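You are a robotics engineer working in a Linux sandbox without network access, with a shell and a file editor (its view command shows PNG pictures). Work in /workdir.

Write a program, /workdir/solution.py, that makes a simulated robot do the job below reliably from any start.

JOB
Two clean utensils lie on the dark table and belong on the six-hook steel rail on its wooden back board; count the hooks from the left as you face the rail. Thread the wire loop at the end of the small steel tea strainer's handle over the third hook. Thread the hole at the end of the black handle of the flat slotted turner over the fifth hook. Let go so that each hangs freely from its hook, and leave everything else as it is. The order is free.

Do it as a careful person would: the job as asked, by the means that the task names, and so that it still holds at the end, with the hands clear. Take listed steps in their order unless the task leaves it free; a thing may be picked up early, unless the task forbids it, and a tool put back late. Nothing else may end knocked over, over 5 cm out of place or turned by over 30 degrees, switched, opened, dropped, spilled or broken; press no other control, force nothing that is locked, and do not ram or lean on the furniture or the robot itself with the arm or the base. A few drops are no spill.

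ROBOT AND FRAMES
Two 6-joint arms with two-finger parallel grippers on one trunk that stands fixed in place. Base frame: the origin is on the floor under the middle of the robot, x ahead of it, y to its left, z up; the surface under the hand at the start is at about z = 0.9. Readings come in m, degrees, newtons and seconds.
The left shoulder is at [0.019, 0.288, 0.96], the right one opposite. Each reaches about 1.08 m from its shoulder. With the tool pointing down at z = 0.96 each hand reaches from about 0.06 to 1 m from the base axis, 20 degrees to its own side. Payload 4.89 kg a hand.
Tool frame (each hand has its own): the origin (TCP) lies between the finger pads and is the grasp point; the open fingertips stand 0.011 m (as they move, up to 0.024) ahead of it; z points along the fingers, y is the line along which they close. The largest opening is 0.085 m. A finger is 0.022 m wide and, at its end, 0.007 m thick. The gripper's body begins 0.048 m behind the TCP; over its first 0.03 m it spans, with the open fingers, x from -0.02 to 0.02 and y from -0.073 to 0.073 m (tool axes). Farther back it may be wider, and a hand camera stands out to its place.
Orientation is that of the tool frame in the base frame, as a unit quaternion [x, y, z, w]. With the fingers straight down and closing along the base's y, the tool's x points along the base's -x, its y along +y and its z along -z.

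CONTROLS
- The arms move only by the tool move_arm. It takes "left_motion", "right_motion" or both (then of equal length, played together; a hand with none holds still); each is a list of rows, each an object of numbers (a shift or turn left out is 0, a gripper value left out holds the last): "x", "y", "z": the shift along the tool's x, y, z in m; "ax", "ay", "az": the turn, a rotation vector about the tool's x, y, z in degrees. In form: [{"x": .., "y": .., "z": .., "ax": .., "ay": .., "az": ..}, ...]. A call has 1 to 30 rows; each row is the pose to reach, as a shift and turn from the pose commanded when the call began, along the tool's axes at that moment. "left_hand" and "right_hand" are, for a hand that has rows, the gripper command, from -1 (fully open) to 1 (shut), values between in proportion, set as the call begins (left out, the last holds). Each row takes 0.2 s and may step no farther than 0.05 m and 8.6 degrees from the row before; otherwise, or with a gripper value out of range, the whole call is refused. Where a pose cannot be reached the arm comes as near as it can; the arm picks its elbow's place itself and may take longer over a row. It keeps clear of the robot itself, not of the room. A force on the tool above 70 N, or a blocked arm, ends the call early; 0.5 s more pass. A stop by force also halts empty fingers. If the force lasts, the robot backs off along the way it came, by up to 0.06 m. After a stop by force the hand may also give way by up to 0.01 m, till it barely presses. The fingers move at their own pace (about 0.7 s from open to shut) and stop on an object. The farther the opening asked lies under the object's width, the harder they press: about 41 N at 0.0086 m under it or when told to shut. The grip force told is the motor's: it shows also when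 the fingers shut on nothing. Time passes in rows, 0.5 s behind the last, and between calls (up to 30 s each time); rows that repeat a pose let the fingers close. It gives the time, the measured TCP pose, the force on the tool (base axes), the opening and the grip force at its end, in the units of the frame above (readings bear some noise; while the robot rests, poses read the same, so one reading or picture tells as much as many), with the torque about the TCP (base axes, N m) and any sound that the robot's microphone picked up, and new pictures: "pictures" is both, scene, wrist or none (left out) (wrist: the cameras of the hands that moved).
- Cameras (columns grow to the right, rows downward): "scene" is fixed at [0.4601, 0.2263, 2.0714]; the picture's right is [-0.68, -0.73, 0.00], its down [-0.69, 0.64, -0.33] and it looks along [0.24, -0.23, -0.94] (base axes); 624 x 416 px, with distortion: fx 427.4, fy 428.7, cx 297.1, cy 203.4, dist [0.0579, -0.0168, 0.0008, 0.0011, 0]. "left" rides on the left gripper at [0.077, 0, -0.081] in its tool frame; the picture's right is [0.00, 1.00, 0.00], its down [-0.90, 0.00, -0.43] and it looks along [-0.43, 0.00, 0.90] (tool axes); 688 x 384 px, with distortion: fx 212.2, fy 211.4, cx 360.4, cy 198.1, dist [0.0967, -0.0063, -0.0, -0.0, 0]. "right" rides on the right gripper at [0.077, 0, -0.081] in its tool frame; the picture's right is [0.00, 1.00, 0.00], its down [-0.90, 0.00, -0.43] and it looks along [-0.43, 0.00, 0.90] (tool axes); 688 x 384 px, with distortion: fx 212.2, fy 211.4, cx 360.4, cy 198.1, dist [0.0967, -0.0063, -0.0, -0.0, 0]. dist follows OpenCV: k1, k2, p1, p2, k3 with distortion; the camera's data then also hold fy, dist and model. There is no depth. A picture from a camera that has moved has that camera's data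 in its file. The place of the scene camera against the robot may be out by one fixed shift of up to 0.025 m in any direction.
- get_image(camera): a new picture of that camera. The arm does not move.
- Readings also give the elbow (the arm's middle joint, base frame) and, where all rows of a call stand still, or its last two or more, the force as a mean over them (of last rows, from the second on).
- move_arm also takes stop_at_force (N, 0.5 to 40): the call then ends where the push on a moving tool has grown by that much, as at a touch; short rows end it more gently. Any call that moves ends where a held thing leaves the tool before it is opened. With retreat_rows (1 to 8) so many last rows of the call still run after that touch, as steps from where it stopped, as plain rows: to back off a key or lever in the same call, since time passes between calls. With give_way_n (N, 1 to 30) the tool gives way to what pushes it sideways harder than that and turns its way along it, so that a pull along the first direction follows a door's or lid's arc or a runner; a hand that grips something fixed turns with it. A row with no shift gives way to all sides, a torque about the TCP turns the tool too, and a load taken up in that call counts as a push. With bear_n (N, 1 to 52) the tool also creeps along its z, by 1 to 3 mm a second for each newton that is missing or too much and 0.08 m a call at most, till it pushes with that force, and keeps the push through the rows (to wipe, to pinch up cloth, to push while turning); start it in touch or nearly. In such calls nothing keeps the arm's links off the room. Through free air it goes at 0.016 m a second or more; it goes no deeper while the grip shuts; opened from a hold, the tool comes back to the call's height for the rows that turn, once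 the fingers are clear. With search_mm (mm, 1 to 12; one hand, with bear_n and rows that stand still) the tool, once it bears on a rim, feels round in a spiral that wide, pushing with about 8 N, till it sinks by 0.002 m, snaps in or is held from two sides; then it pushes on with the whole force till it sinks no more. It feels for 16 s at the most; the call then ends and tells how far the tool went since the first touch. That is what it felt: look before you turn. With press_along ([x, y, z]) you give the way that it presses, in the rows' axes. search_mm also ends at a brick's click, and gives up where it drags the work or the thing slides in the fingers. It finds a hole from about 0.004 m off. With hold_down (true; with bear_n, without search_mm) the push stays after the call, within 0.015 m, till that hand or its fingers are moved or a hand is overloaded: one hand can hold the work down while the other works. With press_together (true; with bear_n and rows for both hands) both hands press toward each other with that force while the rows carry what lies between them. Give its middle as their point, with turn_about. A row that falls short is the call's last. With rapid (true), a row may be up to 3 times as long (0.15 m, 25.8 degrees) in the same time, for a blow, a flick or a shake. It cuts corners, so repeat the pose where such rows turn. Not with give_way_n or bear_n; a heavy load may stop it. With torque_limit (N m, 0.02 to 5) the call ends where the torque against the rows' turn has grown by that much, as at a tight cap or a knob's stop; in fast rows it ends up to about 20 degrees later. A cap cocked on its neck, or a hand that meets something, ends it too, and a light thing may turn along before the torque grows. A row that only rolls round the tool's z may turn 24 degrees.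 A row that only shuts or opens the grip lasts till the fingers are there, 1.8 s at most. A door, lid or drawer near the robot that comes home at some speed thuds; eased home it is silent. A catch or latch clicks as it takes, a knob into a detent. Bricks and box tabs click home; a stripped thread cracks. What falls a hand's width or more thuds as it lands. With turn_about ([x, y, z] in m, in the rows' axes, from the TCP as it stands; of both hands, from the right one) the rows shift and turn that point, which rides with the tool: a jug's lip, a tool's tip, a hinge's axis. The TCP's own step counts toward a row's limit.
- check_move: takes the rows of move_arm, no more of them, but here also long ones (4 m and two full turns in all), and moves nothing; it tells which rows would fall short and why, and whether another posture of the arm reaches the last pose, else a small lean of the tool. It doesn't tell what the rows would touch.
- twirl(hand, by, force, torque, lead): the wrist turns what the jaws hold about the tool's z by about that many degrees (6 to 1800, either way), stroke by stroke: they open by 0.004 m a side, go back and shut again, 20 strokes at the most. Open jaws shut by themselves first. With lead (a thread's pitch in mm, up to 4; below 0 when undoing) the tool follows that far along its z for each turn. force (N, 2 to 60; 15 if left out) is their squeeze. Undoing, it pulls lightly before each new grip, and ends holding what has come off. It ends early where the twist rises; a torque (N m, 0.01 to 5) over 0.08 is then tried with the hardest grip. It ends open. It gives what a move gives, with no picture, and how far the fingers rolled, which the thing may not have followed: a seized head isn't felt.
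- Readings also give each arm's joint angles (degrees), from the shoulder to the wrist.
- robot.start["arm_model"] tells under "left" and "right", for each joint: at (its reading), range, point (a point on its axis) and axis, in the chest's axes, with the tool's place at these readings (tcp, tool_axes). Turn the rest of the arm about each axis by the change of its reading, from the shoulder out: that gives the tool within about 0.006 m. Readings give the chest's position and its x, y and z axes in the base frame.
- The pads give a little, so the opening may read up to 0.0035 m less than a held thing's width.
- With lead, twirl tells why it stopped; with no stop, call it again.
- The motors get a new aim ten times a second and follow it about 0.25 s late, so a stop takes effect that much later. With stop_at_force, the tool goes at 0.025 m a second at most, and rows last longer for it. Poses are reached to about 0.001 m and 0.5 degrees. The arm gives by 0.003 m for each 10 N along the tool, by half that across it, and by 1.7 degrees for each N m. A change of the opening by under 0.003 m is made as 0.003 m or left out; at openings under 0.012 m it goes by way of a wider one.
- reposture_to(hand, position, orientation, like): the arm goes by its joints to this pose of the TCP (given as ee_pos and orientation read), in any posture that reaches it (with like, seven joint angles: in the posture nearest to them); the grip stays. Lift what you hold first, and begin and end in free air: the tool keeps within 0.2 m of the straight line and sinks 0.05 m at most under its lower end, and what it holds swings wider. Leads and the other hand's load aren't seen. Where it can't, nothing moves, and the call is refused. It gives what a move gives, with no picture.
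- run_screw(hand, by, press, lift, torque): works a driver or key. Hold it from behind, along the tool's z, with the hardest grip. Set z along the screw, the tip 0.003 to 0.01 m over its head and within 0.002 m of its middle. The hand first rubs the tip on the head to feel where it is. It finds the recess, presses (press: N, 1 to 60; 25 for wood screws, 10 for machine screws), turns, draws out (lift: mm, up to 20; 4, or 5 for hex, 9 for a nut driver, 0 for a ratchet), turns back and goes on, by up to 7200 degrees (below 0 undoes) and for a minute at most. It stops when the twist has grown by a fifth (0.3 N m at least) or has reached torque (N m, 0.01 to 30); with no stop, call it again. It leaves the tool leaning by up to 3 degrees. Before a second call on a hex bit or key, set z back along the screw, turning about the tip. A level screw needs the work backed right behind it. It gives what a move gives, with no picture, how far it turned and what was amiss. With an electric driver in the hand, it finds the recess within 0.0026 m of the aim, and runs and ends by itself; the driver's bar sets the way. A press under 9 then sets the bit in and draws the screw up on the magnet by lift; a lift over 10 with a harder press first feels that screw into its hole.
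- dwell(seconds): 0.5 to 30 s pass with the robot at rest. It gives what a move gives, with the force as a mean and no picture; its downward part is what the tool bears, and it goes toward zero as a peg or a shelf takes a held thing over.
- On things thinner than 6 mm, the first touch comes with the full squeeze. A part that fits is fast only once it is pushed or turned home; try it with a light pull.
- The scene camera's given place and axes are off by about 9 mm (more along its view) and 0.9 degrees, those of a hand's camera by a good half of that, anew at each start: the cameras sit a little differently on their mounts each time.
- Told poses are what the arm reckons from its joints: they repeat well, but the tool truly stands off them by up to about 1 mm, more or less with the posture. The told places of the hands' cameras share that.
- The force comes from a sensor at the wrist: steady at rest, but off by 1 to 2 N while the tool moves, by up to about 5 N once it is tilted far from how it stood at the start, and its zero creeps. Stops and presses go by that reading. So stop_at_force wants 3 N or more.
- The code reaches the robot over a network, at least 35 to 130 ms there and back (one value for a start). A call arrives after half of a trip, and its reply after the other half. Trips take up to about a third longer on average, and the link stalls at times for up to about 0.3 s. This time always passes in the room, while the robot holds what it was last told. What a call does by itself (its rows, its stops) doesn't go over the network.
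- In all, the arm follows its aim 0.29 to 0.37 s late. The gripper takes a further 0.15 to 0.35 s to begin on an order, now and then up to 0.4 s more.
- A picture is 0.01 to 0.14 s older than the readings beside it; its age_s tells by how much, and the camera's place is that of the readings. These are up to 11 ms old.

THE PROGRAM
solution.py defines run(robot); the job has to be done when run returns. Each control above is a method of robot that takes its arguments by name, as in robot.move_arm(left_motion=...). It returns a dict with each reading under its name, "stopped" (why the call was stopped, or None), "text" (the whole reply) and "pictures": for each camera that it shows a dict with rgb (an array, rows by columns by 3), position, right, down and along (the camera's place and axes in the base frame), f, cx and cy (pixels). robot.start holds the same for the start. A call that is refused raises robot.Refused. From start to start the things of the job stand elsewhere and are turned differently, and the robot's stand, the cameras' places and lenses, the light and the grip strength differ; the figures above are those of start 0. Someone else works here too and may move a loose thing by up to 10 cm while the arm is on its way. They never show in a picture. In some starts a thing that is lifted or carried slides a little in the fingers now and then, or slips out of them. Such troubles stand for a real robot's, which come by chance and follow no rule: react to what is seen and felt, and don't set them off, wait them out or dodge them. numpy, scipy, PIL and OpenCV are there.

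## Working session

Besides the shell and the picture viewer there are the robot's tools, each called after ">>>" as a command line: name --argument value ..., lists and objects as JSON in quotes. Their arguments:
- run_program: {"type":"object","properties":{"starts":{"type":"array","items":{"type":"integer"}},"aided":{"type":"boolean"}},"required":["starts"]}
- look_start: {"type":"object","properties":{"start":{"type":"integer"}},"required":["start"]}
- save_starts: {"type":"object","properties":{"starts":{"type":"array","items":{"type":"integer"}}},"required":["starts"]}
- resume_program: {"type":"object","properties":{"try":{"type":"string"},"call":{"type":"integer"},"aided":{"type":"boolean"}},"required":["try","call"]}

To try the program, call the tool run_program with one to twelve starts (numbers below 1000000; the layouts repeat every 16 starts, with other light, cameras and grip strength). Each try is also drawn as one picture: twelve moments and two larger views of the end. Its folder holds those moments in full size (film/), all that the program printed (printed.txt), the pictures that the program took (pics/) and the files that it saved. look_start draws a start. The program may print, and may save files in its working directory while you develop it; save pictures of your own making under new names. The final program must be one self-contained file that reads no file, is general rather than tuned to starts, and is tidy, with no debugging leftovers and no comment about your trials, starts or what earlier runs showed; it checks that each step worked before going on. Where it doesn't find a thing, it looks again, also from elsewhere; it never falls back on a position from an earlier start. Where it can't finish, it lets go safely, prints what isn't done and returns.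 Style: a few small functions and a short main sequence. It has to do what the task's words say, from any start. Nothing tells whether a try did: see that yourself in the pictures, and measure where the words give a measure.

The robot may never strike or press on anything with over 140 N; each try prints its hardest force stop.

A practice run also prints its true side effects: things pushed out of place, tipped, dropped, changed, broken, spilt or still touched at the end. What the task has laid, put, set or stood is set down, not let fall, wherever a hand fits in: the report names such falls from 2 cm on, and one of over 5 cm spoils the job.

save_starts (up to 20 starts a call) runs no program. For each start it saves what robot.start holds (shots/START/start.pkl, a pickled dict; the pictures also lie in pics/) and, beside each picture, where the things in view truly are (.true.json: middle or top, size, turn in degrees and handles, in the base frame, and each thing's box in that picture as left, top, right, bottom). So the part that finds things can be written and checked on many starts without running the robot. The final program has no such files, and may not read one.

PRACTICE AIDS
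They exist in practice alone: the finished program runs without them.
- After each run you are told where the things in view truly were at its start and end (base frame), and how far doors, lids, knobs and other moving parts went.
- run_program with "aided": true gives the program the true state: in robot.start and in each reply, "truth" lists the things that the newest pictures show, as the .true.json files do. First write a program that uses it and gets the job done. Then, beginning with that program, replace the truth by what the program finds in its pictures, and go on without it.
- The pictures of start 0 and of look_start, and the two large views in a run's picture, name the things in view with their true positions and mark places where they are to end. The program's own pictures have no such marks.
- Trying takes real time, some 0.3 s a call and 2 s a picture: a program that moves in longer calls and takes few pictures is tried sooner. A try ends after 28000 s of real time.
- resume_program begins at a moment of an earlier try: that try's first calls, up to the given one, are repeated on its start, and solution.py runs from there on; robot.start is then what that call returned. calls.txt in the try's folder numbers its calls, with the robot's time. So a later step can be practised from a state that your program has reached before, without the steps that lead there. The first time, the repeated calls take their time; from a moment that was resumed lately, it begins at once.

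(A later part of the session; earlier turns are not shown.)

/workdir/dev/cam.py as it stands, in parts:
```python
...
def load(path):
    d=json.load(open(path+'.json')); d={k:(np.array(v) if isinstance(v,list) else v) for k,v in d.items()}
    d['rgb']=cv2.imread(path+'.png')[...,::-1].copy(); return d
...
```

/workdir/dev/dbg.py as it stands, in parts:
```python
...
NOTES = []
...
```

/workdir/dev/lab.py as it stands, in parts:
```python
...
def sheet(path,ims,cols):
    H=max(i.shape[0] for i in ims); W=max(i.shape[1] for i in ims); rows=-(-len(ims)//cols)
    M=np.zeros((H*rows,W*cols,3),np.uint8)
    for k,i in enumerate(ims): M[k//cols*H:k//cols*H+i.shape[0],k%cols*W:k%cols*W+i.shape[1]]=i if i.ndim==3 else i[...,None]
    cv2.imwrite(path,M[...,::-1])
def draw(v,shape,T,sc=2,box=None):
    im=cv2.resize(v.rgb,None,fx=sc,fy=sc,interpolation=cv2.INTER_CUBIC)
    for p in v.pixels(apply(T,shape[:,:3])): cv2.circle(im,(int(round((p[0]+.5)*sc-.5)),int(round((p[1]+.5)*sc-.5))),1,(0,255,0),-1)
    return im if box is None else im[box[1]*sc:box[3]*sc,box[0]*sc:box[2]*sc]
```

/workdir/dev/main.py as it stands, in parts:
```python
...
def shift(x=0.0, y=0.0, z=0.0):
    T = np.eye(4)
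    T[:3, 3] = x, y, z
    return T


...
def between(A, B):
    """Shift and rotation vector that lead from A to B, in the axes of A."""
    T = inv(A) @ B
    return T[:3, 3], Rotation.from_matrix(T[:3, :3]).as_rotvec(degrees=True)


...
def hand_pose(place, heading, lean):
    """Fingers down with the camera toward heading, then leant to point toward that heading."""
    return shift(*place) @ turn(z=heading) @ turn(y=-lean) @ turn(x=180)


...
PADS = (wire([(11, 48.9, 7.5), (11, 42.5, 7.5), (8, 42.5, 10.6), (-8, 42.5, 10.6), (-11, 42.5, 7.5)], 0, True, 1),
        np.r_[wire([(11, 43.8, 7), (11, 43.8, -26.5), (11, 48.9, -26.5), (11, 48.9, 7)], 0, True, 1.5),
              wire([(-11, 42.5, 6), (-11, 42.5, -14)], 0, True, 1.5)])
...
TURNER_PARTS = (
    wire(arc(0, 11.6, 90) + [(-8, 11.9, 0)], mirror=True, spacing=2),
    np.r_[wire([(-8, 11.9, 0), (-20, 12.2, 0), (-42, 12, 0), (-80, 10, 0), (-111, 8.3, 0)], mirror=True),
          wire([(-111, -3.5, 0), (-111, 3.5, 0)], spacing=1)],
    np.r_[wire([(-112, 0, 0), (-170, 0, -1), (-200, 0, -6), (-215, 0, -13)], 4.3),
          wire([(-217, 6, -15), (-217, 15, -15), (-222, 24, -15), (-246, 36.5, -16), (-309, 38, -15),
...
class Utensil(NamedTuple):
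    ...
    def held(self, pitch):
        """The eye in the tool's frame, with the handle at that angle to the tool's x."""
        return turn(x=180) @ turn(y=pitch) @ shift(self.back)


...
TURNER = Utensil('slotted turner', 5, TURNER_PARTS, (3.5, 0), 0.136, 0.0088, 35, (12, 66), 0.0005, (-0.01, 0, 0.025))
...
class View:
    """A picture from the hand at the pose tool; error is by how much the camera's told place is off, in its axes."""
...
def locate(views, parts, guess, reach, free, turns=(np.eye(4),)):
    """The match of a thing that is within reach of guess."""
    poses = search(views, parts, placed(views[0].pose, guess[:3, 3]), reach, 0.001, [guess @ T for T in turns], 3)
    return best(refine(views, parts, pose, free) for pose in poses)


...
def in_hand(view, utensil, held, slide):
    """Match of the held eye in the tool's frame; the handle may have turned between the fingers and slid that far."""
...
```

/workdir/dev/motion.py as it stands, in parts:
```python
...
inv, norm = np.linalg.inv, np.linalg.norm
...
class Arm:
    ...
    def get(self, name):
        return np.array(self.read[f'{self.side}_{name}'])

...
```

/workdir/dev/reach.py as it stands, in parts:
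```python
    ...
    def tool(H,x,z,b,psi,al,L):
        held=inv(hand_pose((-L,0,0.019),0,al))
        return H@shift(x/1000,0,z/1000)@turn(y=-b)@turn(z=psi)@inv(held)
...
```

>>> run_program --starts '[96,97,98,99,100,101,102,104,105,108,110,111]'

```text
start 96: the program ran to its end; ended at 358 s after 201 calls; force stops 0; side effects: none; picture: runs/026_start96/film.png
truly, at the start (base frame, m): tea strainer middle [0.435, 0.083, 0.924], turned 61.0 degrees; third utensil rail hook top [0.874, 0.129, 1.365], turned -92.0 degrees; turner middle [0.569, 0.161, 0.91], turned 88.0 degrees; fifth utensil rail hook top [0.866, -0.071, 1.365], turned -92.0 degrees
truly, at the end (base frame, m): tea strainer middle [0.868, 0.129, 1.274], turned -5.0 degrees; third utensil rail hook top [0.874, 0.129, 1.365], turned -92.0 degrees; turner middle [0.869, -0.071, 1.206], turned -12.0 degrees; fifth utensil rail hook top [0.866, -0.071, 1.365], turned -92.0 degrees; oil bottle cap middle [0.395, -0.442, 1.063], turned -91.0 degrees; dressing mixer head middle [0.678, -0.614, 1.22], slid to 0.0 (shut 0.0, open 0.128); vinegar bottle cap middle [0.399, -0.332, 1.043], turned -85.0 degrees; tomato middle [0.776, 0.13, 0.926]; dressing mixer spindle middle [0.663, -0.613, 1.085], turned to 0.0 degrees (shut 0.0, open 360.0); tomato middle [0.78, 0.224, 0.926]; bread roll middle [0.682, 0.387, 0.923]; tomato middle [0.773, 0.03, 0.926]; oil bottle middle [0.395, -0.442, 0.984], turned -91.0 degrees; dressing jar lid middle [0.394, -0.202, 0.984], turned -101.0 degrees; vinaigrette pump knob middle [0.828, -0.37, 1.157], slid to -0.0 (shut 0.0, open 0.04); vinegar bottle middle [0.399, -0.332, 0.974], turned -85.0 degrees
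truly, parts that move: dressing mixer head slides from 0 (shut) to 128 (open) mm: 0 at the start, 0 to 0 on the way, 0 at the end; dressing mixer spindle turns from 0 (shut) to 360 (open) degrees: 0 at the start, 0 to 0 on the way, 0 at the end; vinaigrette pump knob slides from 0 (shut) to 40 (open) mm: -0 at the start, -0 to -0 on the way, -0 at the end; topping jar clasp turns from 0 (shut) to 100 (open) degrees: 0 at the start, 0 to 0 on the way, 0 at the end; topping jar clasp turns from 0 (shut) to 100 (open) degrees: 0 at the start, 0 to 0 on the way, 0 at the end; topping jar clasp turns from 0 (shut) to 100 (open) degrees: 0 at the start, 0 to 0 on the way, 0 at the end; topping jar lid turns from 0 (shut) to 125 (open) degrees: -0 at the start, -0 to -0 on the way, -0 at the end; topping jar clasp turns from 0 (shut) to 100 (open) degrees: 0 at the start, 0 to 0 on the way, 0 at the end
Setback with the tea strainer: it has been moved.
Setback with the slotted turner: it slipped out of the fingers.

start 97: the program ran to its end; ended at 365 s after 195 calls; force stops 0; side effects: none; picture: runs/026_start97/film.png
truly, at the start (base frame, m): tea strainer middle [0.294, -0.087, 0.924], turned -148.0 degrees; third utensil rail hook top [0.81, 0.154, 1.365], turned -87.0 degrees; turner middle [0.374, 0.282, 0.91], turned -45.0 degrees; fifth utensil rail hook top [0.821, -0.046, 1.365], turned -87.0 degrees; topping jar clasp middle [0.771, -0.18, 1.621], turned to 0.0 degrees (shut 0.0, open 100.0)
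truly, at the end (base frame, m): tea strainer middle [0.802, 0.153, 1.274], turned 3.0 degrees; third utensil rail hook top [0.81, 0.154, 1.365], turned -87.0 degrees; turner middle [0.824, -0.046, 1.206], turned 8.0 degrees; fifth utensil rail hook top [0.821, -0.046, 1.365], turned -87.0 degrees; oil bottle cap middle [0.387, -0.46, 1.063], turned -85.0 degrees; dressing mixer head middle [0.686, -0.604, 1.22], slid to 0.0 (shut 0.0, open 0.128); tomato middle [0.713, 0.146, 0.926]; tomato middle [0.707, 0.239, 0.926]; vinegar bottle cap middle [0.381, -0.35, 1.043], turned -79.0 degrees; tomato middle [0.719, 0.046, 0.926]; bread roll middle [0.595, 0.392, 0.923]; slotted spoon middle [0.805, 0.254, 1.207], turned 176.0 degrees; vinaigrette pump knob middle [0.812, -0.347, 1.157], slid to -0.0 (shut 0.0, open 0.04); oil bottle middle [0.387, -0.46, 0.984], turned -85.0 degrees; whisk middle [0.801, 0.347, 1.222], turned 95.0 degrees; chia rusk middle [0.827, -0.347, 1.549], turned 139.0 degrees
truly, parts that move: topping jar clasp turns from 0 (shut) to 100 (open) degrees: 0 at the start, 0 to 0 on the way, 0 at the end; dressing mixer head slides from 0 (shut) to 128 (open) mm: 0 at the start, 0 to 0 on the way, 0 at the end; dressing mixer spindle turns from 0 (shut) to 360 (open) degrees: 0 at the start, 0 to 0 on the way, 0 at the end; vinaigrette pump knob slides from 0 (shut) to 40 (open) mm: -0 at the start, -0 to -0 on the way, -0 at the end; topping jar clasp turns from 0 (shut) to 100 (open) degrees: 0 at the start, 0 to 0 on the way, 0 at the end; topping jar clasp turns from 0 (shut) to 100 (open) degrees: 0 at the start, 0 to 0 on the way, 0 at the end; topping jar lid turns from 0 (shut) to 125 (open) degrees: -0 at the start, -0 to -0 on the way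, -0 at the end; topping jar lid turns from 0 (shut) to 125 (open) degrees: -0 at the start, -0 to -0 on the way, -0 at the end
Setback with the tea strainer: it has been moved.

start 98: the program ran to its end; ended at 696 s after 336 calls; force stops 0; side effects: none; picture: runs/026_start98/film.png
truly, at the start (base frame, m): tea strainer middle [0.41, -0.094, 0.924], turned 148.0 degrees; third utensil rail hook top [0.889, 0.128, 1.365], turned -90.0 degrees; turner middle [0.471, 0.294, 0.91], turned 108.0 degrees; fifth utensil rail hook top [0.889, -0.072, 1.365], turned -90.0 degrees; vinegar bottle cap middle [0.434, -0.354, 1.043], turned -82.0 degrees
truly, at the end (base frame, m): tea strainer middle [0.879, 0.128, 1.274], turned 2.0 degrees; third utensil rail hook top [0.889, 0.128, 1.365], turned -90.0 degrees; turner middle [0.892, -0.073, 1.206], turned -16.0 degrees; fifth utensil rail hook top [0.889, -0.072, 1.365], turned -90.0 degrees; oil bottle cap middle [0.435, -0.464, 1.063], turned -88.0 degrees; vinegar bottle cap middle [0.434, -0.354, 1.043], turned -82.0 degrees; dressing mixer head middle [0.726, -0.623, 1.22], slid to 0.0 (shut 0.0, open 0.128); bread roll middle [0.685, 0.377, 0.923]; tomato middle [0.791, 0.125, 0.926]; tomato middle [0.79, 0.219, 0.926]; oil bottle middle [0.435, -0.464, 0.984], turned -88.0 degrees; tomato middle [0.792, 0.025, 0.926]; dressing mixer spindle middle [0.71, -0.623, 1.085], turned to 0.0 degrees (shut 0.0, open 360.0); vinegar bottle middle [0.434, -0.354, 0.974], turned -82.0 degrees; dressing jar lid middle [0.424, -0.224, 0.984], turned -99.0 degrees; slotted spoon middle [0.889, 0.228, 1.207], turned 173.0 degrees
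truly, parts that move: dressing mixer head slides from 0 (shut) to 128 (open) mm: 0 at the start, 0 to 0 on the way, 0 at the end; dressing mixer spindle turns from 0 (shut) to 360 (open) degrees: 0 at the start, 0 to 0 on the way, 0 at the end; vinaigrette pump knob slides from 0 (shut) to 40 (open) mm: -0 at the start, -0 to -0 on the way, -0 at the end; topping jar clasp turns from 0 (shut) to 100 (open) degrees: 0 at the start, 0 to 0 on the way, 0 at the end; topping jar clasp turns from 0 (shut) to 100 (open) degrees: 0 at the start, 0 to 0 on the way, 0 at the end; topping jar clasp turns from 0 (shut) to 100 (open) degrees: 0 at the start, 0 to 0 on the way, 0 at the end; topping jar lid turns from 0 (shut) to 125 (open) degrees: -0 at the start, -0 to -0 on the way, -0 at the end; topping jar clasp turns from 0 (shut) to 100 (open) degrees: 0 at the start, 0 to 0 on the way, 0 at the end
Setback with the tea strainer: it has been moved.
Setback with the tea strainer: it slipped out of the fingers.
Setback with the tea strainer: it slipped out of the fingers.
Setback with the tea strainer: it slipped out of the fingers.
Setback with the tea strainer: it slipped out of the fingers.
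Setback with the tea strainer: it slipped out of the fingers.
Setback with the tea strainer: it slipped out of the fingers.

start 99: the program ran to its end; ended at 391 s after 205 calls; force stops 0; side effects: none; picture: runs/026_start99/film.png
truly, at the start (base frame, m): tea strainer middle [0.375, 0.05, 0.924], turned -117.0 degrees; third utensil rail hook top [0.895, 0.094, 1.365], turned -95.0 degrees; turner middle [0.61, 0.114, 0.91], turned 98.0 degrees; fifth utensil rail hook top [0.878, -0.105, 1.365], turned -95.0 degrees; vinegar bottle cap middle [0.4, -0.346, 1.043], turned -87.0 degrees
truly, at the end (base frame, m): tea strainer middle [0.889, 0.095, 1.273], turned -9.0 degrees; third utensil rail hook top [0.895, 0.094, 1.365], turned -95.0 degrees; turner middle [0.882, -0.106, 1.206], turned -8.0 degrees; fifth utensil rail hook top [0.878, -0.105, 1.365], turned -95.0 degrees; oil bottle cap middle [0.391, -0.456, 1.063], turned -93.0 degrees; dressing mixer head middle [0.667, -0.64, 1.22], slid to 0.0 (shut 0.0, open 0.128); vinegar bottle cap middle [0.4, -0.346, 1.043], turned -87.0 degrees; dressing mixer spindle middle [0.652, -0.638, 1.085], turned to 0.0 degrees (shut 0.0, open 360.0); bread roll middle [0.714, 0.36, 0.923]; tomato middle [0.797, 0.1, 0.926]; tomato middle [0.805, 0.193, 0.926]; oil bottle middle [0.391, -0.456, 0.984], turned -93.0 degrees; vinaigrette pump knob middle [0.827, -0.402, 1.157], slid to -0.0 (shut 0.0, open 0.04); dressing jar lid middle [0.401, -0.216, 0.984], turned -104.0 degrees; tomato middle [0.79, 0.0, 0.926]; vinegar bottle middle [0.4, -0.346, 0.974], turned -87.0 degrees
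truly, parts that move: dressing mixer head slides from 0 (shut) to 128 (open) mm: 0 at the start, 0 to 0 on the way, 0 at the end; dressing mixer spindle turns from 0 (shut) to 360 (open) degrees: 0 at the start, 0 to 0 on the way, 0 at the end; vinaigrette pump knob slides from 0 (shut) to 40 (open) mm: -0 at the start, -0 to -0 on the way, -0 at the end; topping jar clasp turns from 0 (shut) to 100 (open) degrees: 0 at the start, 0 to 0 on the way, 0 at the end; topping jar clasp turns from 0 (shut) to 100 (open) degrees: 0 at the start, 0 to 0 on the way, 0 at the end; topping jar clasp turns from 0 (shut) to 100 (open) degrees: 0 at the start, 0 to 0 on the way, 0 at the end; topping jar lid turns from 0 (shut) to 125 (open) degrees: -0 at the start, -0 to -0 on the way, -0 at the end; topping jar clasp turns from 0 (shut) to 100 (open) degrees: 0 at the start, 0 to 0 on the way, 0 at the end
Setback with the tea strainer: it slipped out of the fingers.

start 100: the program ran to its end; ended at 286 s after 166 calls; force stops 0; side effects: none; picture: runs/026_start100/film.png
truly, at the start (base frame, m): tea strainer middle [0.304, 0.219, 0.924], turned 89.0 degrees; third utensil rail hook top [0.829, 0.147, 1.365], turned -86.0 degrees; turner middle [0.534, 0.094, 0.91], turned 74.0 degrees; fifth utensil rail hook top [0.841, -0.053, 1.365], turned -86.0 degrees; vinegar bottle cap middle [0.405, -0.361, 1.043], turned -79.0 degrees; oil bottle cap middle [0.412, -0.471, 1.063], turned -85.0 degrees; dressing jar lid middle [0.386, -0.232, 0.984], turned -95.0 degrees; vinegar bottle middle [0.405, -0.361, 0.974], turned -79.0 degrees; dressing jar middle [0.386, -0.232, 0.944], turned -95.0 degrees; vinaigrette pump knob middle [0.835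, -0.354, 1.157], slid to -0.0 (shut 0.0, open 0.04); oil bottle middle [0.412, -0.471, 0.984], turned -85.0 degrees; beet dressing pump knob middle [0.823, -0.164, 1.157], slid to -0.0 (shut 0.0, open 0.04); dressing mixer head middle [0.712, -0.612, 1.22], slid to 0.0 (shut 0.0, open 0.128); vinaigrette pump middle [0.735, -0.36, 1.003], turned -86.0 degrees; beet dressing pump middle [0.723, -0.17, 1.003], turned -86.0 degrees; dressing mixer spindle middle [0.696, -0.613, 1.085], turned to 0.0 degrees (shut 0.0, open 360.0)
truly, at the end (base frame, m): tea strainer middle [0.822, 0.147, 1.273], turned 5.0 degrees; third utensil rail hook top [0.829, 0.147, 1.365], turned -86.0 degrees; turner middle [0.844, -0.052, 1.206], turned 16.0 degrees; fifth utensil rail hook top [0.841, -0.053, 1.365], turned -86.0 degrees; oil bottle cap middle [0.412, -0.471, 1.063], turned -85.0 degrees; vinegar bottle cap middle [0.405, -0.361, 1.043], turned -79.0 degrees; dressing mixer head middle [0.712, -0.612, 1.22], slid to 0.0 (shut 0.0, open 0.128); tomato middle [0.731, 0.138, 0.926]; tomato middle [0.725, 0.232, 0.926]; bread roll middle [0.611, 0.384, 0.923]; tomato middle [0.738, 0.038, 0.926]; slotted spoon middle [0.823, 0.247, 1.207], turned 176.0 degrees; dressing mixer spindle middle [0.696, -0.613, 1.085], turned to 0.0 degrees (shut 0.0, open 360.0); oil bottle middle [0.412, -0.471, 0.984], turned -85.0 degrees; vinegar bottle middle [0.405, -0.361, 0.974], turned -79.0 degrees; whisk middle [0.817, 0.34, 1.222], turned 96.0 degrees
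truly, parts that move: vinaigrette pump knob slides from 0 (shut) to 40 (open) mm: -0 at the start, -0 to -0 on the way, -0 at the end; beet dressing pump knob slides from 0 (shut) to 40 (open) mm: -0 at the start, -0 to -0 on the way, -0 at the end; dressing mixer head slides from 0 (shut) to 128 (open) mm: 0 at the start, 0 to 0 on the way, 0 at the end; dressing mixer spindle turns from 0 (shut) to 360 (open) degrees: 0 at the start, 0 to 0 on the way, 0 at the end; topping jar clasp turns from 0 (shut) to 100 (open) degrees: 0 at the start, 0 to 0 on the way, 0 at the end; topping jar clasp turns from 0 (shut) to 100 (open) degrees: 0 at the start, 0 to 0 on the way, 0 at the end; topping jar clasp turns from 0 (shut) to 100 (open) degrees: 0 at the start, 0 to 0 on the way, 0 at the end; topping jar lid turns from 0 (shut) to 125 (open) degrees: -0 at the start, -0 to -0 on the way, -0 at the end

start 101: the simulator could not run this start; take another

start 102: the program ran to its end; ended at 347 s after 190 calls; force stops 0; side effects: none; picture: runs/026_start102/film.png
truly, at the start (base frame, m): tea strainer middle [0.473, 0.079, 0.924], turned -117.0 degrees; third utensil rail hook top [0.864, 0.141, 1.365], turned -90.0 degrees; turner middle [0.634, 0.097, 0.91], turned 85.0 degrees; fifth utensil rail hook top [0.865, -0.059, 1.365], turned -90.0 degrees
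truly, at the end (base frame, m): tea strainer middle [0.86, 0.141, 1.273], turned 3.0 degrees; third utensil rail hook top [0.864, 0.141, 1.365], turned -90.0 degrees; turner middle [0.867, -0.059, 1.206], turned 2.0 degrees; fifth utensil rail hook top [0.865, -0.059, 1.365], turned -90.0 degrees; oil bottle cap middle [0.409, -0.449, 1.063], turned -88.0 degrees; dressing mixer head middle [0.699, -0.609, 1.22], slid to 0.0 (shut 0.0, open 0.128); vinegar bottle cap middle [0.409, -0.339, 1.043], turned -82.0 degrees; tomato middle [0.767, 0.139, 0.926]; tomato middle [0.766, 0.233, 0.926]; bread roll middle [0.662, 0.391, 0.923]; tomato middle [0.767, 0.039, 0.926]; dressing mixer spindle middle [0.684, -0.609, 1.085], turned to 0.0 degrees (shut 0.0, open 360.0); oil bottle middle [0.409, -0.449, 0.984], turned -88.0 degrees; dressing jar lid middle [0.399, -0.209, 0.984], turned -99.0 degrees; slotted spoon middle [0.865, 0.241, 1.207], turned 173.0 degrees; vinegar bottle middle [0.409, -0.339, 0.974], turned -82.0 degrees
truly, parts that move: dressing mixer head slides from 0 (shut) to 128 (open) mm: 0 at the start, 0 to 0 on the way, 0 at the end; dressing mixer spindle turns from 0 (shut) to 360 (open) degrees: 0 at the start, 0 to 0 on the way, 0 at the end; vinaigrette pump knob slides from 0 (shut) to 40 (open) mm: -0 at the start, -0 to -0 on the way, -0 at the end; topping jar clasp turns from 0 (shut) to 100 (open) degrees: 0 at the start, 0 to 0 on the way, 0 at the end; topping jar clasp turns from 0 (shut) to 100 (open) degrees: 0 at the start, 0 to 0 on the way, 0 at the end; topping jar clasp turns from 0 (shut) to 100 (open) degrees: 0 at the start, 0 to 0 on the way, 0 at the end; topping jar clasp turns from 0 (shut) to 100 (open) degrees: 0 at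 the start, 0 to 0 on the way, 0 at the end; topping jar clasp turns from 0 (shut) to 100 (open) degrees: 0 at the start, 0 to 0 on the way, 0 at the end

start 104: the program ran to its end; ended at 2358 s after 620 calls; force stops 0; side effects: none; picture: runs/026_start104/film.png
truly, at the start (base frame, m): tea strainer middle [0.411, 0.165, 0.924], turned 67.0 degrees; third utensil rail hook top [0.851, 0.046, 1.365], turned -93.0 degrees; turner middle [0.533, 0.058, 0.91], turned 84.0 degrees; fifth utensil rail hook top [0.84, -0.154, 1.365], turned -93.0 degrees; topping jar clasp middle [0.786, -0.109, 1.621], turned to 0.0 degrees (shut 0.0, open 100.0); flax rusk middle [0.833, -0.113, 1.549], turned -58.0 degrees; topping jar middle [0.832, -0.112, 1.581], turned -93.0 degrees; flax rusk middle [0.835, -0.109, 1.566], turned -40.0 degrees; flax rusk middle [0.833, -0.112, 1.583], turned -162.0 degrees
truly, at the end (base frame, m): tea strainer middle [0.841, 0.046, 1.274], turned -4.0 degrees; third utensil rail hook top [0.851, 0.046, 1.365], turned -93.0 degrees; turner middle [0.844, -0.154, 1.206], turned -13.0 degrees; fifth utensil rail hook top [0.84, -0.154, 1.365], turned -93.0 degrees; tomato middle [0.753, 0.048, 0.926]; tomato middle [0.748, -0.052, 0.926]; slotted spoon middle [0.856, 0.145, 1.207], turned 170.0 degrees; tomato middle [0.758, 0.142, 0.926]; beet dressing pump knob middle [0.809, -0.263, 1.157], slid to -0.0 (shut 0.0, open 0.04); oil bottle cap middle [0.365, -0.52, 1.063], turned -91.0 degrees; vinegar bottle cap middle [0.371, -0.41, 1.043], turned -85.0 degrees; whisk middle [0.861, 0.239, 1.222], turned 89.0 degrees; dressing mixer head middle [0.647, -0.695, 1.22], slid to 0.0 (shut 0.0, open 0.128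); beet dressing pump middle [0.709, -0.258, 1.003], turned -93.0 degrees; bread roll middle [0.662, 0.306, 0.923]; vinaigrette pump knob middle [0.799, -0.452, 1.157], slid to -0.0 (shut 0.0, open 0.04)
truly, parts that move: topping jar clasp turns from 0 (shut) to 100 (open) degrees: 0 at the start, 0 to 0 on the way, 0 at the end; dressing mixer head slides from 0 (shut) to 128 (open) mm: 0 at the start, 0 to 0 on the way, 0 at the end; vinaigrette pump knob slides from 0 (shut) to 40 (open) mm: -0 at the start, -0 to -0 on the way, -0 at the end; dressing mixer spindle turns from 0 (shut) to 360 (open) degrees: 0 at the start, 0 to 0 on the way, 0 at the end; beet dressing pump knob slides from 0 (shut) to 40 (open) mm: -0 at the start, -0 to -0 on the way, -0 at the end; topping jar lid turns from 0 (shut) to 125 (open) degrees: -0 at the start, -0 to -0 on the way, -0 at the end; topping jar clasp turns from 0 (shut) to 100 (open) degrees: 0 at the start, 0 to 0 on the way, 0 at the end; topping jar clasp turns from 0 (shut) to 100 (open) degrees: 0 at the start, 0 to 0 on the way, 0 at the end
Setback with the slotted turner: it slipped out of the fingers.
Setback with the slotted turner: it was not found lying flat on the table.
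Setback with the slotted turner: it was not found lying flat on the table.
Setback with the slotted turner: it was not found lying flat on the table.
Setback with the slotted turner: it was not found lying flat on the table.
Setback with the slotted turner: it was not found lying flat on the table.
Setback with the slotted turner: it was not found lying flat on the table.
Setback with the slotted turner: it was not found lying flat on the table.
Setback with the slotted turner: it was not found lying flat on the table.
Setback with the slotted turner: it was not found lying flat on the table.
Setback with the slotted turner: it was not found lying flat on the table.
Not done: the slotted turner does not hang on hook 5.

start 105: the program ran to its end; ended at 359 s after 197 calls; force stops 0; side effects: none; picture: runs/026_start105/film.png
truly, at the start (base frame, m): tea strainer middle [0.584, -0.039, 0.924], turned 124.0 degrees; third utensil rail hook top [0.886, 0.06, 1.365], turned -94.0 degrees; turner middle [0.524, 0.299, 0.91], turned -81.0 degrees; fifth utensil rail hook top [0.872, -0.14, 1.365], turned -94.0 degrees
truly, at the end (base frame, m): tea strainer middle [0.875, 0.06, 1.274], turned -4.0 degrees; third utensil rail hook top [0.886, 0.06, 1.365], turned -94.0 degrees; turner middle [0.875, -0.14, 1.206], turned -7.0 degrees; fifth utensil rail hook top [0.872, -0.14, 1.365], turned -94.0 degrees; oil bottle cap middle [0.391, -0.497, 1.063], turned -92.0 degrees; vinegar bottle cap middle [0.398, -0.388, 1.043], turned -86.0 degrees; dressing mixer head middle [0.669, -0.677, 1.22], slid to 0.0 (shut 0.0, open 0.128); bread roll middle [0.701, 0.323, 0.923]; tomato middle [0.794, 0.158, 0.926]; tomato middle [0.788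, 0.064, 0.926]; vinaigrette pump knob middle [0.826, -0.437, 1.157], slid to -0.0 (shut 0.0, open 0.04); oil bottle middle [0.391, -0.497, 0.984], turned -92.0 degrees; vinegar bottle middle [0.398, -0.388, 0.974], turned -86.0 degrees; dressing mixer spindle middle [0.654, -0.676, 1.085], turned to 0.0 degrees (shut 0.0, open 360.0); dressing jar lid middle [0.397, -0.257, 0.984], turned -103.0 degrees; tomato middle [0.782, -0.036, 0.926]
truly, parts that move: dressing mixer head slides from 0 (shut) to 128 (open) mm: 0 at the start, 0 to 0 on the way, 0 at the end; vinaigrette pump knob slides from 0 (shut) to 40 (open) mm: -0 at the start, -0 to -0 on the way, -0 at the end; dressing mixer spindle turns from 0 (shut) to 360 (open) degrees: 0 at the start, 0 to 0 on the way, 0 at the end; beet dressing pump knob slides from 0 (shut) to 40 (open) mm: -0 at the start, -0 to -0 on the way, -0 at the end; topping jar clasp turns from 0 (shut) to 100 (open) degrees: 0 at the start, 0 to 0 on the way, 0 at the end; topping jar clasp turns from 0 (shut) to 100 (open) degrees: 0 at the start, 0 to 0 on the way, 0 at the end; topping jar clasp turns from 0 (shut) to 100 (open) degrees: 0 at the start, 0 to 0 on the way, 0 at the end; topping jar lid turns from 0 (shut) to 125 (open) degrees: -0 at the start, -0 to -0 on the way, -0 at the end
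Setback with the tea strainer: it has been moved.

start 108: the program ran to its end; ended at 302 s after 167 calls; force stops 0; side effects: none; picture: runs/026_start108/film.png
truly, at the start (base frame, m): tea strainer middle [0.387, 0.264, 0.924], turned 138.0 degrees; third utensil rail hook top [0.797, 0.253, 1.365], turned -83.0 degrees; turner middle [0.541, 0.221, 0.91], turned -82.0 degrees; fifth utensil rail hook top [0.821, 0.055, 1.365], turned -83.0 degrees; vinegar bottle cap middle [0.402, -0.279, 1.043], turned -75.0 degrees; oil bottle cap middle [0.415, -0.388, 1.063], turned -81.0 degrees; vinegar bottle middle [0.402, -0.279, 0.974], turned -75.0 degrees; oil bottle middle [0.415, -0.388, 0.984], turned -81.0 degrees; dressing jar lid middle [0.376, -0.151, 0.984], turned -92.0 degrees; dressing mixer head middle [0.723, -0.511, 1.22], slid to 0.0 (shut 0.0, open 0.128); vinaigrette pump knob middle [0.831, -0.246, 1.157], slid to -0.0 (shut 0.0, open 0.04); dressing mixer spindle middle [0.708, -0.513, 1.085], turned to 0.0 degrees (shut 0.0, open 360.0); dressing jar middle [0.376, -0.151, 0.944], turned -92.0 degrees; beet dressing pump knob middle [0.808, -0.058, 1.157], slid to -0.0 (shut 0.0, open 0.04); vinaigrette pump middle [0.732, -0.258, 1.003], turned -83.0 degrees; mixing cup middle [0.435, -0.547, 0.953], turned 97.0 degrees
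truly, at the end (base frame, m): tea strainer middle [0.791, 0.253, 1.273], turned 5.0 degrees; third utensil rail hook top [0.797, 0.253, 1.365], turned -83.0 degrees; turner middle [0.824, 0.055, 1.206], turned 0.0 degrees; fifth utensil rail hook top [0.821, 0.055, 1.365], turned -83.0 degrees; dressing mixer head middle [0.723, -0.511, 1.22], slid to 0.0 (shut 0.0, open 0.128); oil bottle cap middle [0.415, -0.388, 1.063], turned -81.0 degrees; tomato middle [0.713, 0.139, 0.926]; tomato middle [0.7, 0.239, 0.926]; vinegar bottle cap middle [0.402, -0.279, 1.043], turned -75.0 degrees; tomato middle [0.688, 0.332, 0.926]; dressing jar lid middle [0.376, -0.151, 0.984], turned -92.0 degrees; dressing mixer spindle middle [0.708, -0.513, 1.085], turned to 0.0 degrees (shut 0.0, open 360.0); slotted spoon middle [0.785, 0.352, 1.207], turned 180.0 degrees; dressing jar middle [0.376, -0.151, 0.944], turned -92.0 degrees; beet dressing pump knob middle [0.808, -0.058, 1.157], slid to -0.0 (shut 0.0, open 0.04); oil bottle middle [0.415, -0.388, 0.984], turned -81.0 degrees
truly, parts that move: dressing mixer head slides from 0 (shut) to 128 (open) mm: 0 at the start, 0 to 0 on the way, 0 at the end; vinaigrette pump knob slides from 0 (shut) to 40 (open) mm: -0 at the start, -0 to -0 on the way, -0 at the end; dressing mixer spindle turns from 0 (shut) to 360 (open) degrees: 0 at the start, 0 to 0 on the way, 0 at the end; beet dressing pump knob slides from 0 (shut) to 40 (open) mm: -0 at the start, -0 to -0 on the way, -0 at the end; topping jar clasp turns from 0 (shut) to 100 (open) degrees: 0 at the start, 0 to 0 on the way, 0 at the end; topping jar lid turns from 0 (shut) to 125 (open) degrees: -0 at the start, -0 to -0 on the way, -0 at the end; topping jar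 clasp turns from 0 (shut) to 100 (open) degrees: 0 at the start, 0 to 0 on the way, 0 at the end; topping jar clasp turns from 0 (shut) to 100 (open) degrees: 0 at the start, 0 to 0 on the way, 0 at the end

start 110: the simulator could not run this start; take another

start 111: the program ran to its end; ended at 354 s after 187 calls; force stops 0; side effects: none; picture: runs/026_start111/film.png
truly, at the start (base frame, m): tea strainer middle [0.382, 0.132, 0.924], turned -59.0 degrees; third utensil rail hook top [0.878, 0.054, 1.365], turned -92.0 degrees; turner middle [0.604, 0.071, 0.91], turned -86.0 degrees; fifth utensil rail hook top [0.871, -0.146, 1.365], turned -92.0 degrees
truly, at the end (base frame, m): tea strainer middle [0.871, 0.054, 1.274], turned -4.0 degrees; third utensil rail hook top [0.878, 0.054, 1.365], turned -92.0 degrees; turner middle [0.873, -0.146, 1.206], turned -4.0 degrees; fifth utensil rail hook top [0.871, -0.146, 1.365], turned -92.0 degrees; oil bottle cap middle [0.401, -0.519, 1.063], turned -91.0 degrees; vinegar bottle cap middle [0.405, -0.409, 1.043], turned -84.0 degrees; bread roll middle [0.686, 0.311, 0.923]; dressing mixer head middle [0.685, -0.69, 1.22], slid to 0.0 (shut 0.0, open 0.128); tomato middle [0.784, 0.149, 0.926]; tomato middle [0.78, 0.055, 0.926]; vinegar bottle middle [0.405, -0.409, 0.974], turned -84.0 degrees; oil bottle middle [0.401, -0.519, 0.984], turned -91.0 degrees; dressing jar lid middle [0.4, -0.279, 0.984], turned -101.0 degrees; vinaigrette pump knob middle [0.834, -0.445, 1.157], slid to -0.0 (shut 0.0, open 0.04); slotted spoon middle [0.883, 0.154, 1.207], turned 171.0 degrees; tomato middle [0.777, -0.045, 0.926]
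truly, parts that move: dressing mixer head slides from 0 (shut) to 128 (open) mm: 0 at the start, 0 to 0 on the way, 0 at the end; vinaigrette pump knob slides from 0 (shut) to 40 (open) mm: -0 at the start, -0 to -0 on the way, -0 at the end; dressing mixer spindle turns from 0 (shut) to 360 (open) degrees: 0 at the start, 0 to 0 on the way, 0 at the end; beet dressing pump knob slides from 0 (shut) to 40 (open) mm: -0 at the start, -0 to -0 on the way, -0 at the end; topping jar clasp turns from 0 (shut) to 100 (open) degrees: 0 at the start, 0 to 0 on the way, 0 at the end; topping jar lid turns from 0 (shut) to 125 (open) degrees: -0 at the start, -0 to -0 on the way, -0 at the end; topping jar clasp turns from 0 (shut) to 100 (open) degrees: 0 at the start, 0 to 0 on the way, 0 at the end; topping jar clasp turns from 0 (shut) to 100 (open) degrees: 0 at the start, 0 to 0 on the way, 0 at the end
Setback with the tea strainer: it has been moved.
```

```bash
cd /workdir/runs/026_start104; ls pics | head -70 | tr '\n' ' '; sed -n 100,175p calls.txt | tr '\n' ';'; cat printed.txt | head -3; python3 - <<'E'
import json,glob
for f in sorted(glob.glob('pics/*left*.json'))[17:38]:
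    d=json.load(open(f)); print(f,d.get('position'),d.get('time'))
E
```

```text
000_left.json 000_left.png 000_right.json 000_right.png 000_scene.json 000_scene.png 004_left.json 004_left.png 006_left.json 006_left.png 009_left.json 009_left.png 011_left.json 011_left.png 019_left.json 019_left.png 021_left.json 021_left.png 035_left.json 035_left.png 037_left.json 037_left.png 041_left.json 041_left.png 043_left.json 043_left.png 047_left.json 047_left.png 049_left.json 049_left.png 060_left.json 060_left.png 068_left.json 068_left.png 076_left.json 076_left.png 102_left.json 102_left.png 112_left.json 112_left.png 114_left.json 114_left.png 127_left.json 127_left.png 129_left.json 129_left.png 133_left.json 133_left.png 135_left.json 135_left.png 139_left.json 139_left.png 141_left.json 141_left.png 150_left.json 150_left.png 157_left.json 157_left.png 171_left.json 171_left.png 173_left.json 173_left.png 177_left.json 177_left.png 179_left.json 179_left.png 183_left.json 183_left.png 185_left.json 185_left.png 100 191.1 s move_arm;101 192.7 s move_arm;102 192.8 s get_image;103 194.7 s move_arm;104 194.8 s get_image;105 202.4 s move_arm;106 204.4 s move_arm;107 204.5 s get_image;108 206.4 s move_arm;109 206.5 s get_image;110 212.3 s move_arm;111 214.5 s move_arm;112 214.6 s get_image;113 217.1 s move_arm;114 217.2 s get_image;115 220.3 s move_arm;116 222.5 s move_arm;117 225.6 s move_arm;118 227.2 s move_arm;119 229.4 s move_arm;120 234.9 s move_arm;121 238.1 s move_arm;122 238.2 s get_image;123 240.1 s move_arm;124 243.5 s move_arm;125 245.5 s move_arm;126 246.5 s move_arm;127 247.9 s move_arm;128 248.1 s get_image;129 249.4 s move_arm;130 250.4 s move_arm;131 252.8 s move_arm;132 254.4 s move_arm;133 255.5 s move_arm;134 256.5 s move_arm;135 259.7 s move_arm;136 262.5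 s move_arm;137 263.5 s move_arm;138 269.7 s move_arm;139 271.3 s move_arm;140 271.5 s get_image;141 273.4 s move_arm;142 273.5 s get_image;143 291.6 s move_arm;144 293.2 s move_arm;145 293.4 s get_image;146 295.3 s move_arm;147 295.4 s get_image;148 313.7 s move_arm;149 315.3 s move_arm;150 315.4 s get_image;151 317.3 s move_arm;152 317.4 s get_image;153 336.6 s move_arm;154 338.3 s move_arm;155 338.4 s get_image;156 340.3 s move_arm;157 340.4 s get_image;158 359.8 s move_arm;159 361.4 s move_arm;160 361.6 s get_image;161 363.4 s move_arm;162 363.6 s get_image;163 382.2 s move_arm;164 383.8 s move_arm;165 383.9 s get_image;166 385.8 s move_arm;167 385.9 s get_image;168 404.9 s move_arm;169 406.5 s move_arm;170 406.7 s get_image;171 408.6 s move_arm;172 408.7 s get_image;173 427.5 s move_arm;174 429.1 s move_arm;175 429.2 s get_image;Setback with the slotted turner: it slipped out of the fingers.
Setback with the slotted turner: it was not found lying flat on the table.
Setback with the slotted turner: it was not found lying flat on the table.
pics/112_left.json [0.6965, -0.0231, 1.4959] None
pics/114_left.json [0.6932, -0.1039, 1.496] None
pics/127_left.json [0.3908, 0.1209, 1.2352] None
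pics/129_left.json [0.3898, 0.1795, 1.2343] None
pics/133_left.json [0.5609, -0.0156, 1.1528] None
pics/135_left.json [0.5, -0.0104, 1.1525] None
pics/139_left.json [0.5327, 0.0573, 1.072] None
pics/141_left.json [0.5326, 0.0426, 1.0509] None
pics/150_left.json [0.6362, -0.063, 1.4744] None
pics/157_left.json [0.6987, -0.0715, 1.4898] None
pics/171_left.json [0.3892, 0.1185, 1.2338] None
pics/173_left.json [0.3899, 0.1803, 1.2336] None
pics/177_left.json [0.2996, -0.0101, 1.2339] None
pics/179_left.json [0.2996, 0.0498, 1.234] None
pics/183_left.json [0.5398, 0.0208, 1.2337] None
pics/185_left.json [0.5405, 0.0791, 1.2344] None
pics/189_left.json [0.5412, 0.249, 1.235] None
pics/191_left.json [0.5403, 0.3095, 1.2339] None
pics/195_left.json [0.3199, 0.2495, 1.2339] None
pics/197_left.json [0.3197, 0.309, 1.2344] None
pics/201_left.json [0.6176, 0.0889, 1.2346] None
```

View /workdir/runs/026_start104/film.png

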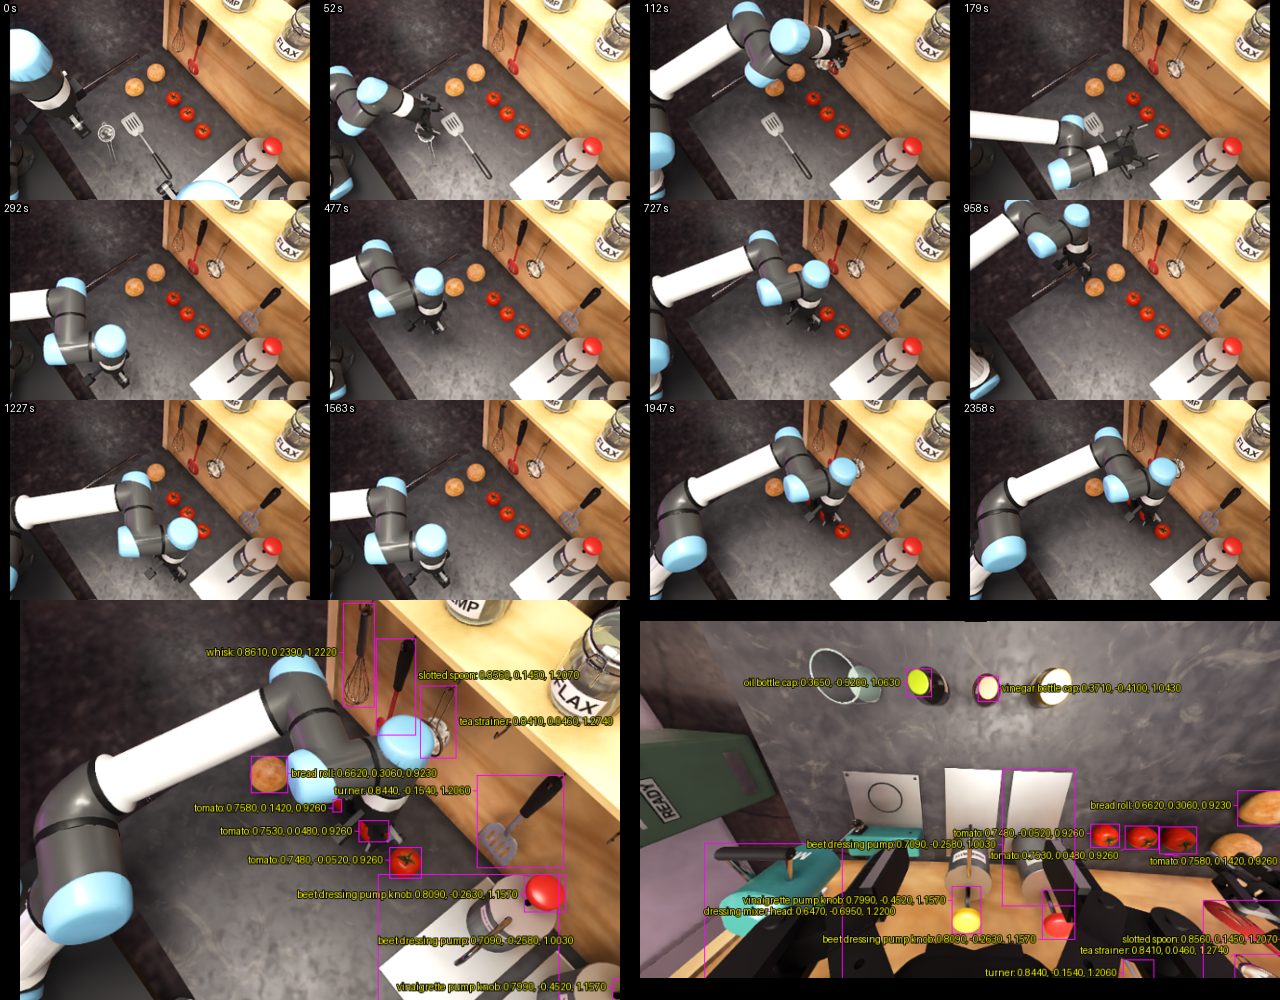

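```bash
cd /workdir/dev; cat > t24.py <<'E'
from lab import *
import json
def pic(run,n):
    d=json.load(open(f'/workdir/runs/{run}/pics/{n:03d}_left.json')); d={k:(np.array(v) if isinstance(v,list) else v) for k,v in d.items()}
    d['rgb']=cv2.imread(f'/workdir/runs/{run}/pics/{n:03d}_left.png')[...,::-1].copy()
    C=np.eye(4); C[:3,:3]=Rotation.from_matrix(np.c_[d['right'],d['down'],d['along']]).as_matrix(); C[:3,3]=d['position']
    return d,C
def load(run,ns):
    d0,C0=pic(run,4); M=inv(hand_pose((0.45,0.15,1.4),180,-30))@C0
    v=View(d0,C0@inv(M),np.zeros(3)); e=between(v.tool,locate([v],PADS,v.tool,0.02,[0,1,2]).pose)[0]
    return [View(d,C@inv(M),e) for d,C in (pic(run,n) for n in ns)]
if __name__=='__main__':
    V=load('026_start104',(150,157)); held=shift(z=0.012)@TURNER.held(37.5); ims=[]
    for v,sl in zip(V,(0.03,0.012)):
        m=in_hand(v,TURNER,held,sl); print(NOTES[-1]); held=m.pose
        ims.append(draw(v,np.vstack(TURNER_PARTS[:2])[::2],v.tool@held,3,(240,0,480,300)))
    sheet('/workdir/view/a.png',ims,2)
E
python3 t24.py
```

```text
eye [ 764.8 -150.3 1378.7] 1.33 slid [ 1.1 0.1 -2. -1.3]
eye [ 825.7 -152.9 1385.5] 1.27 slid [-1.6 -0.2 -3. -3. ]
```

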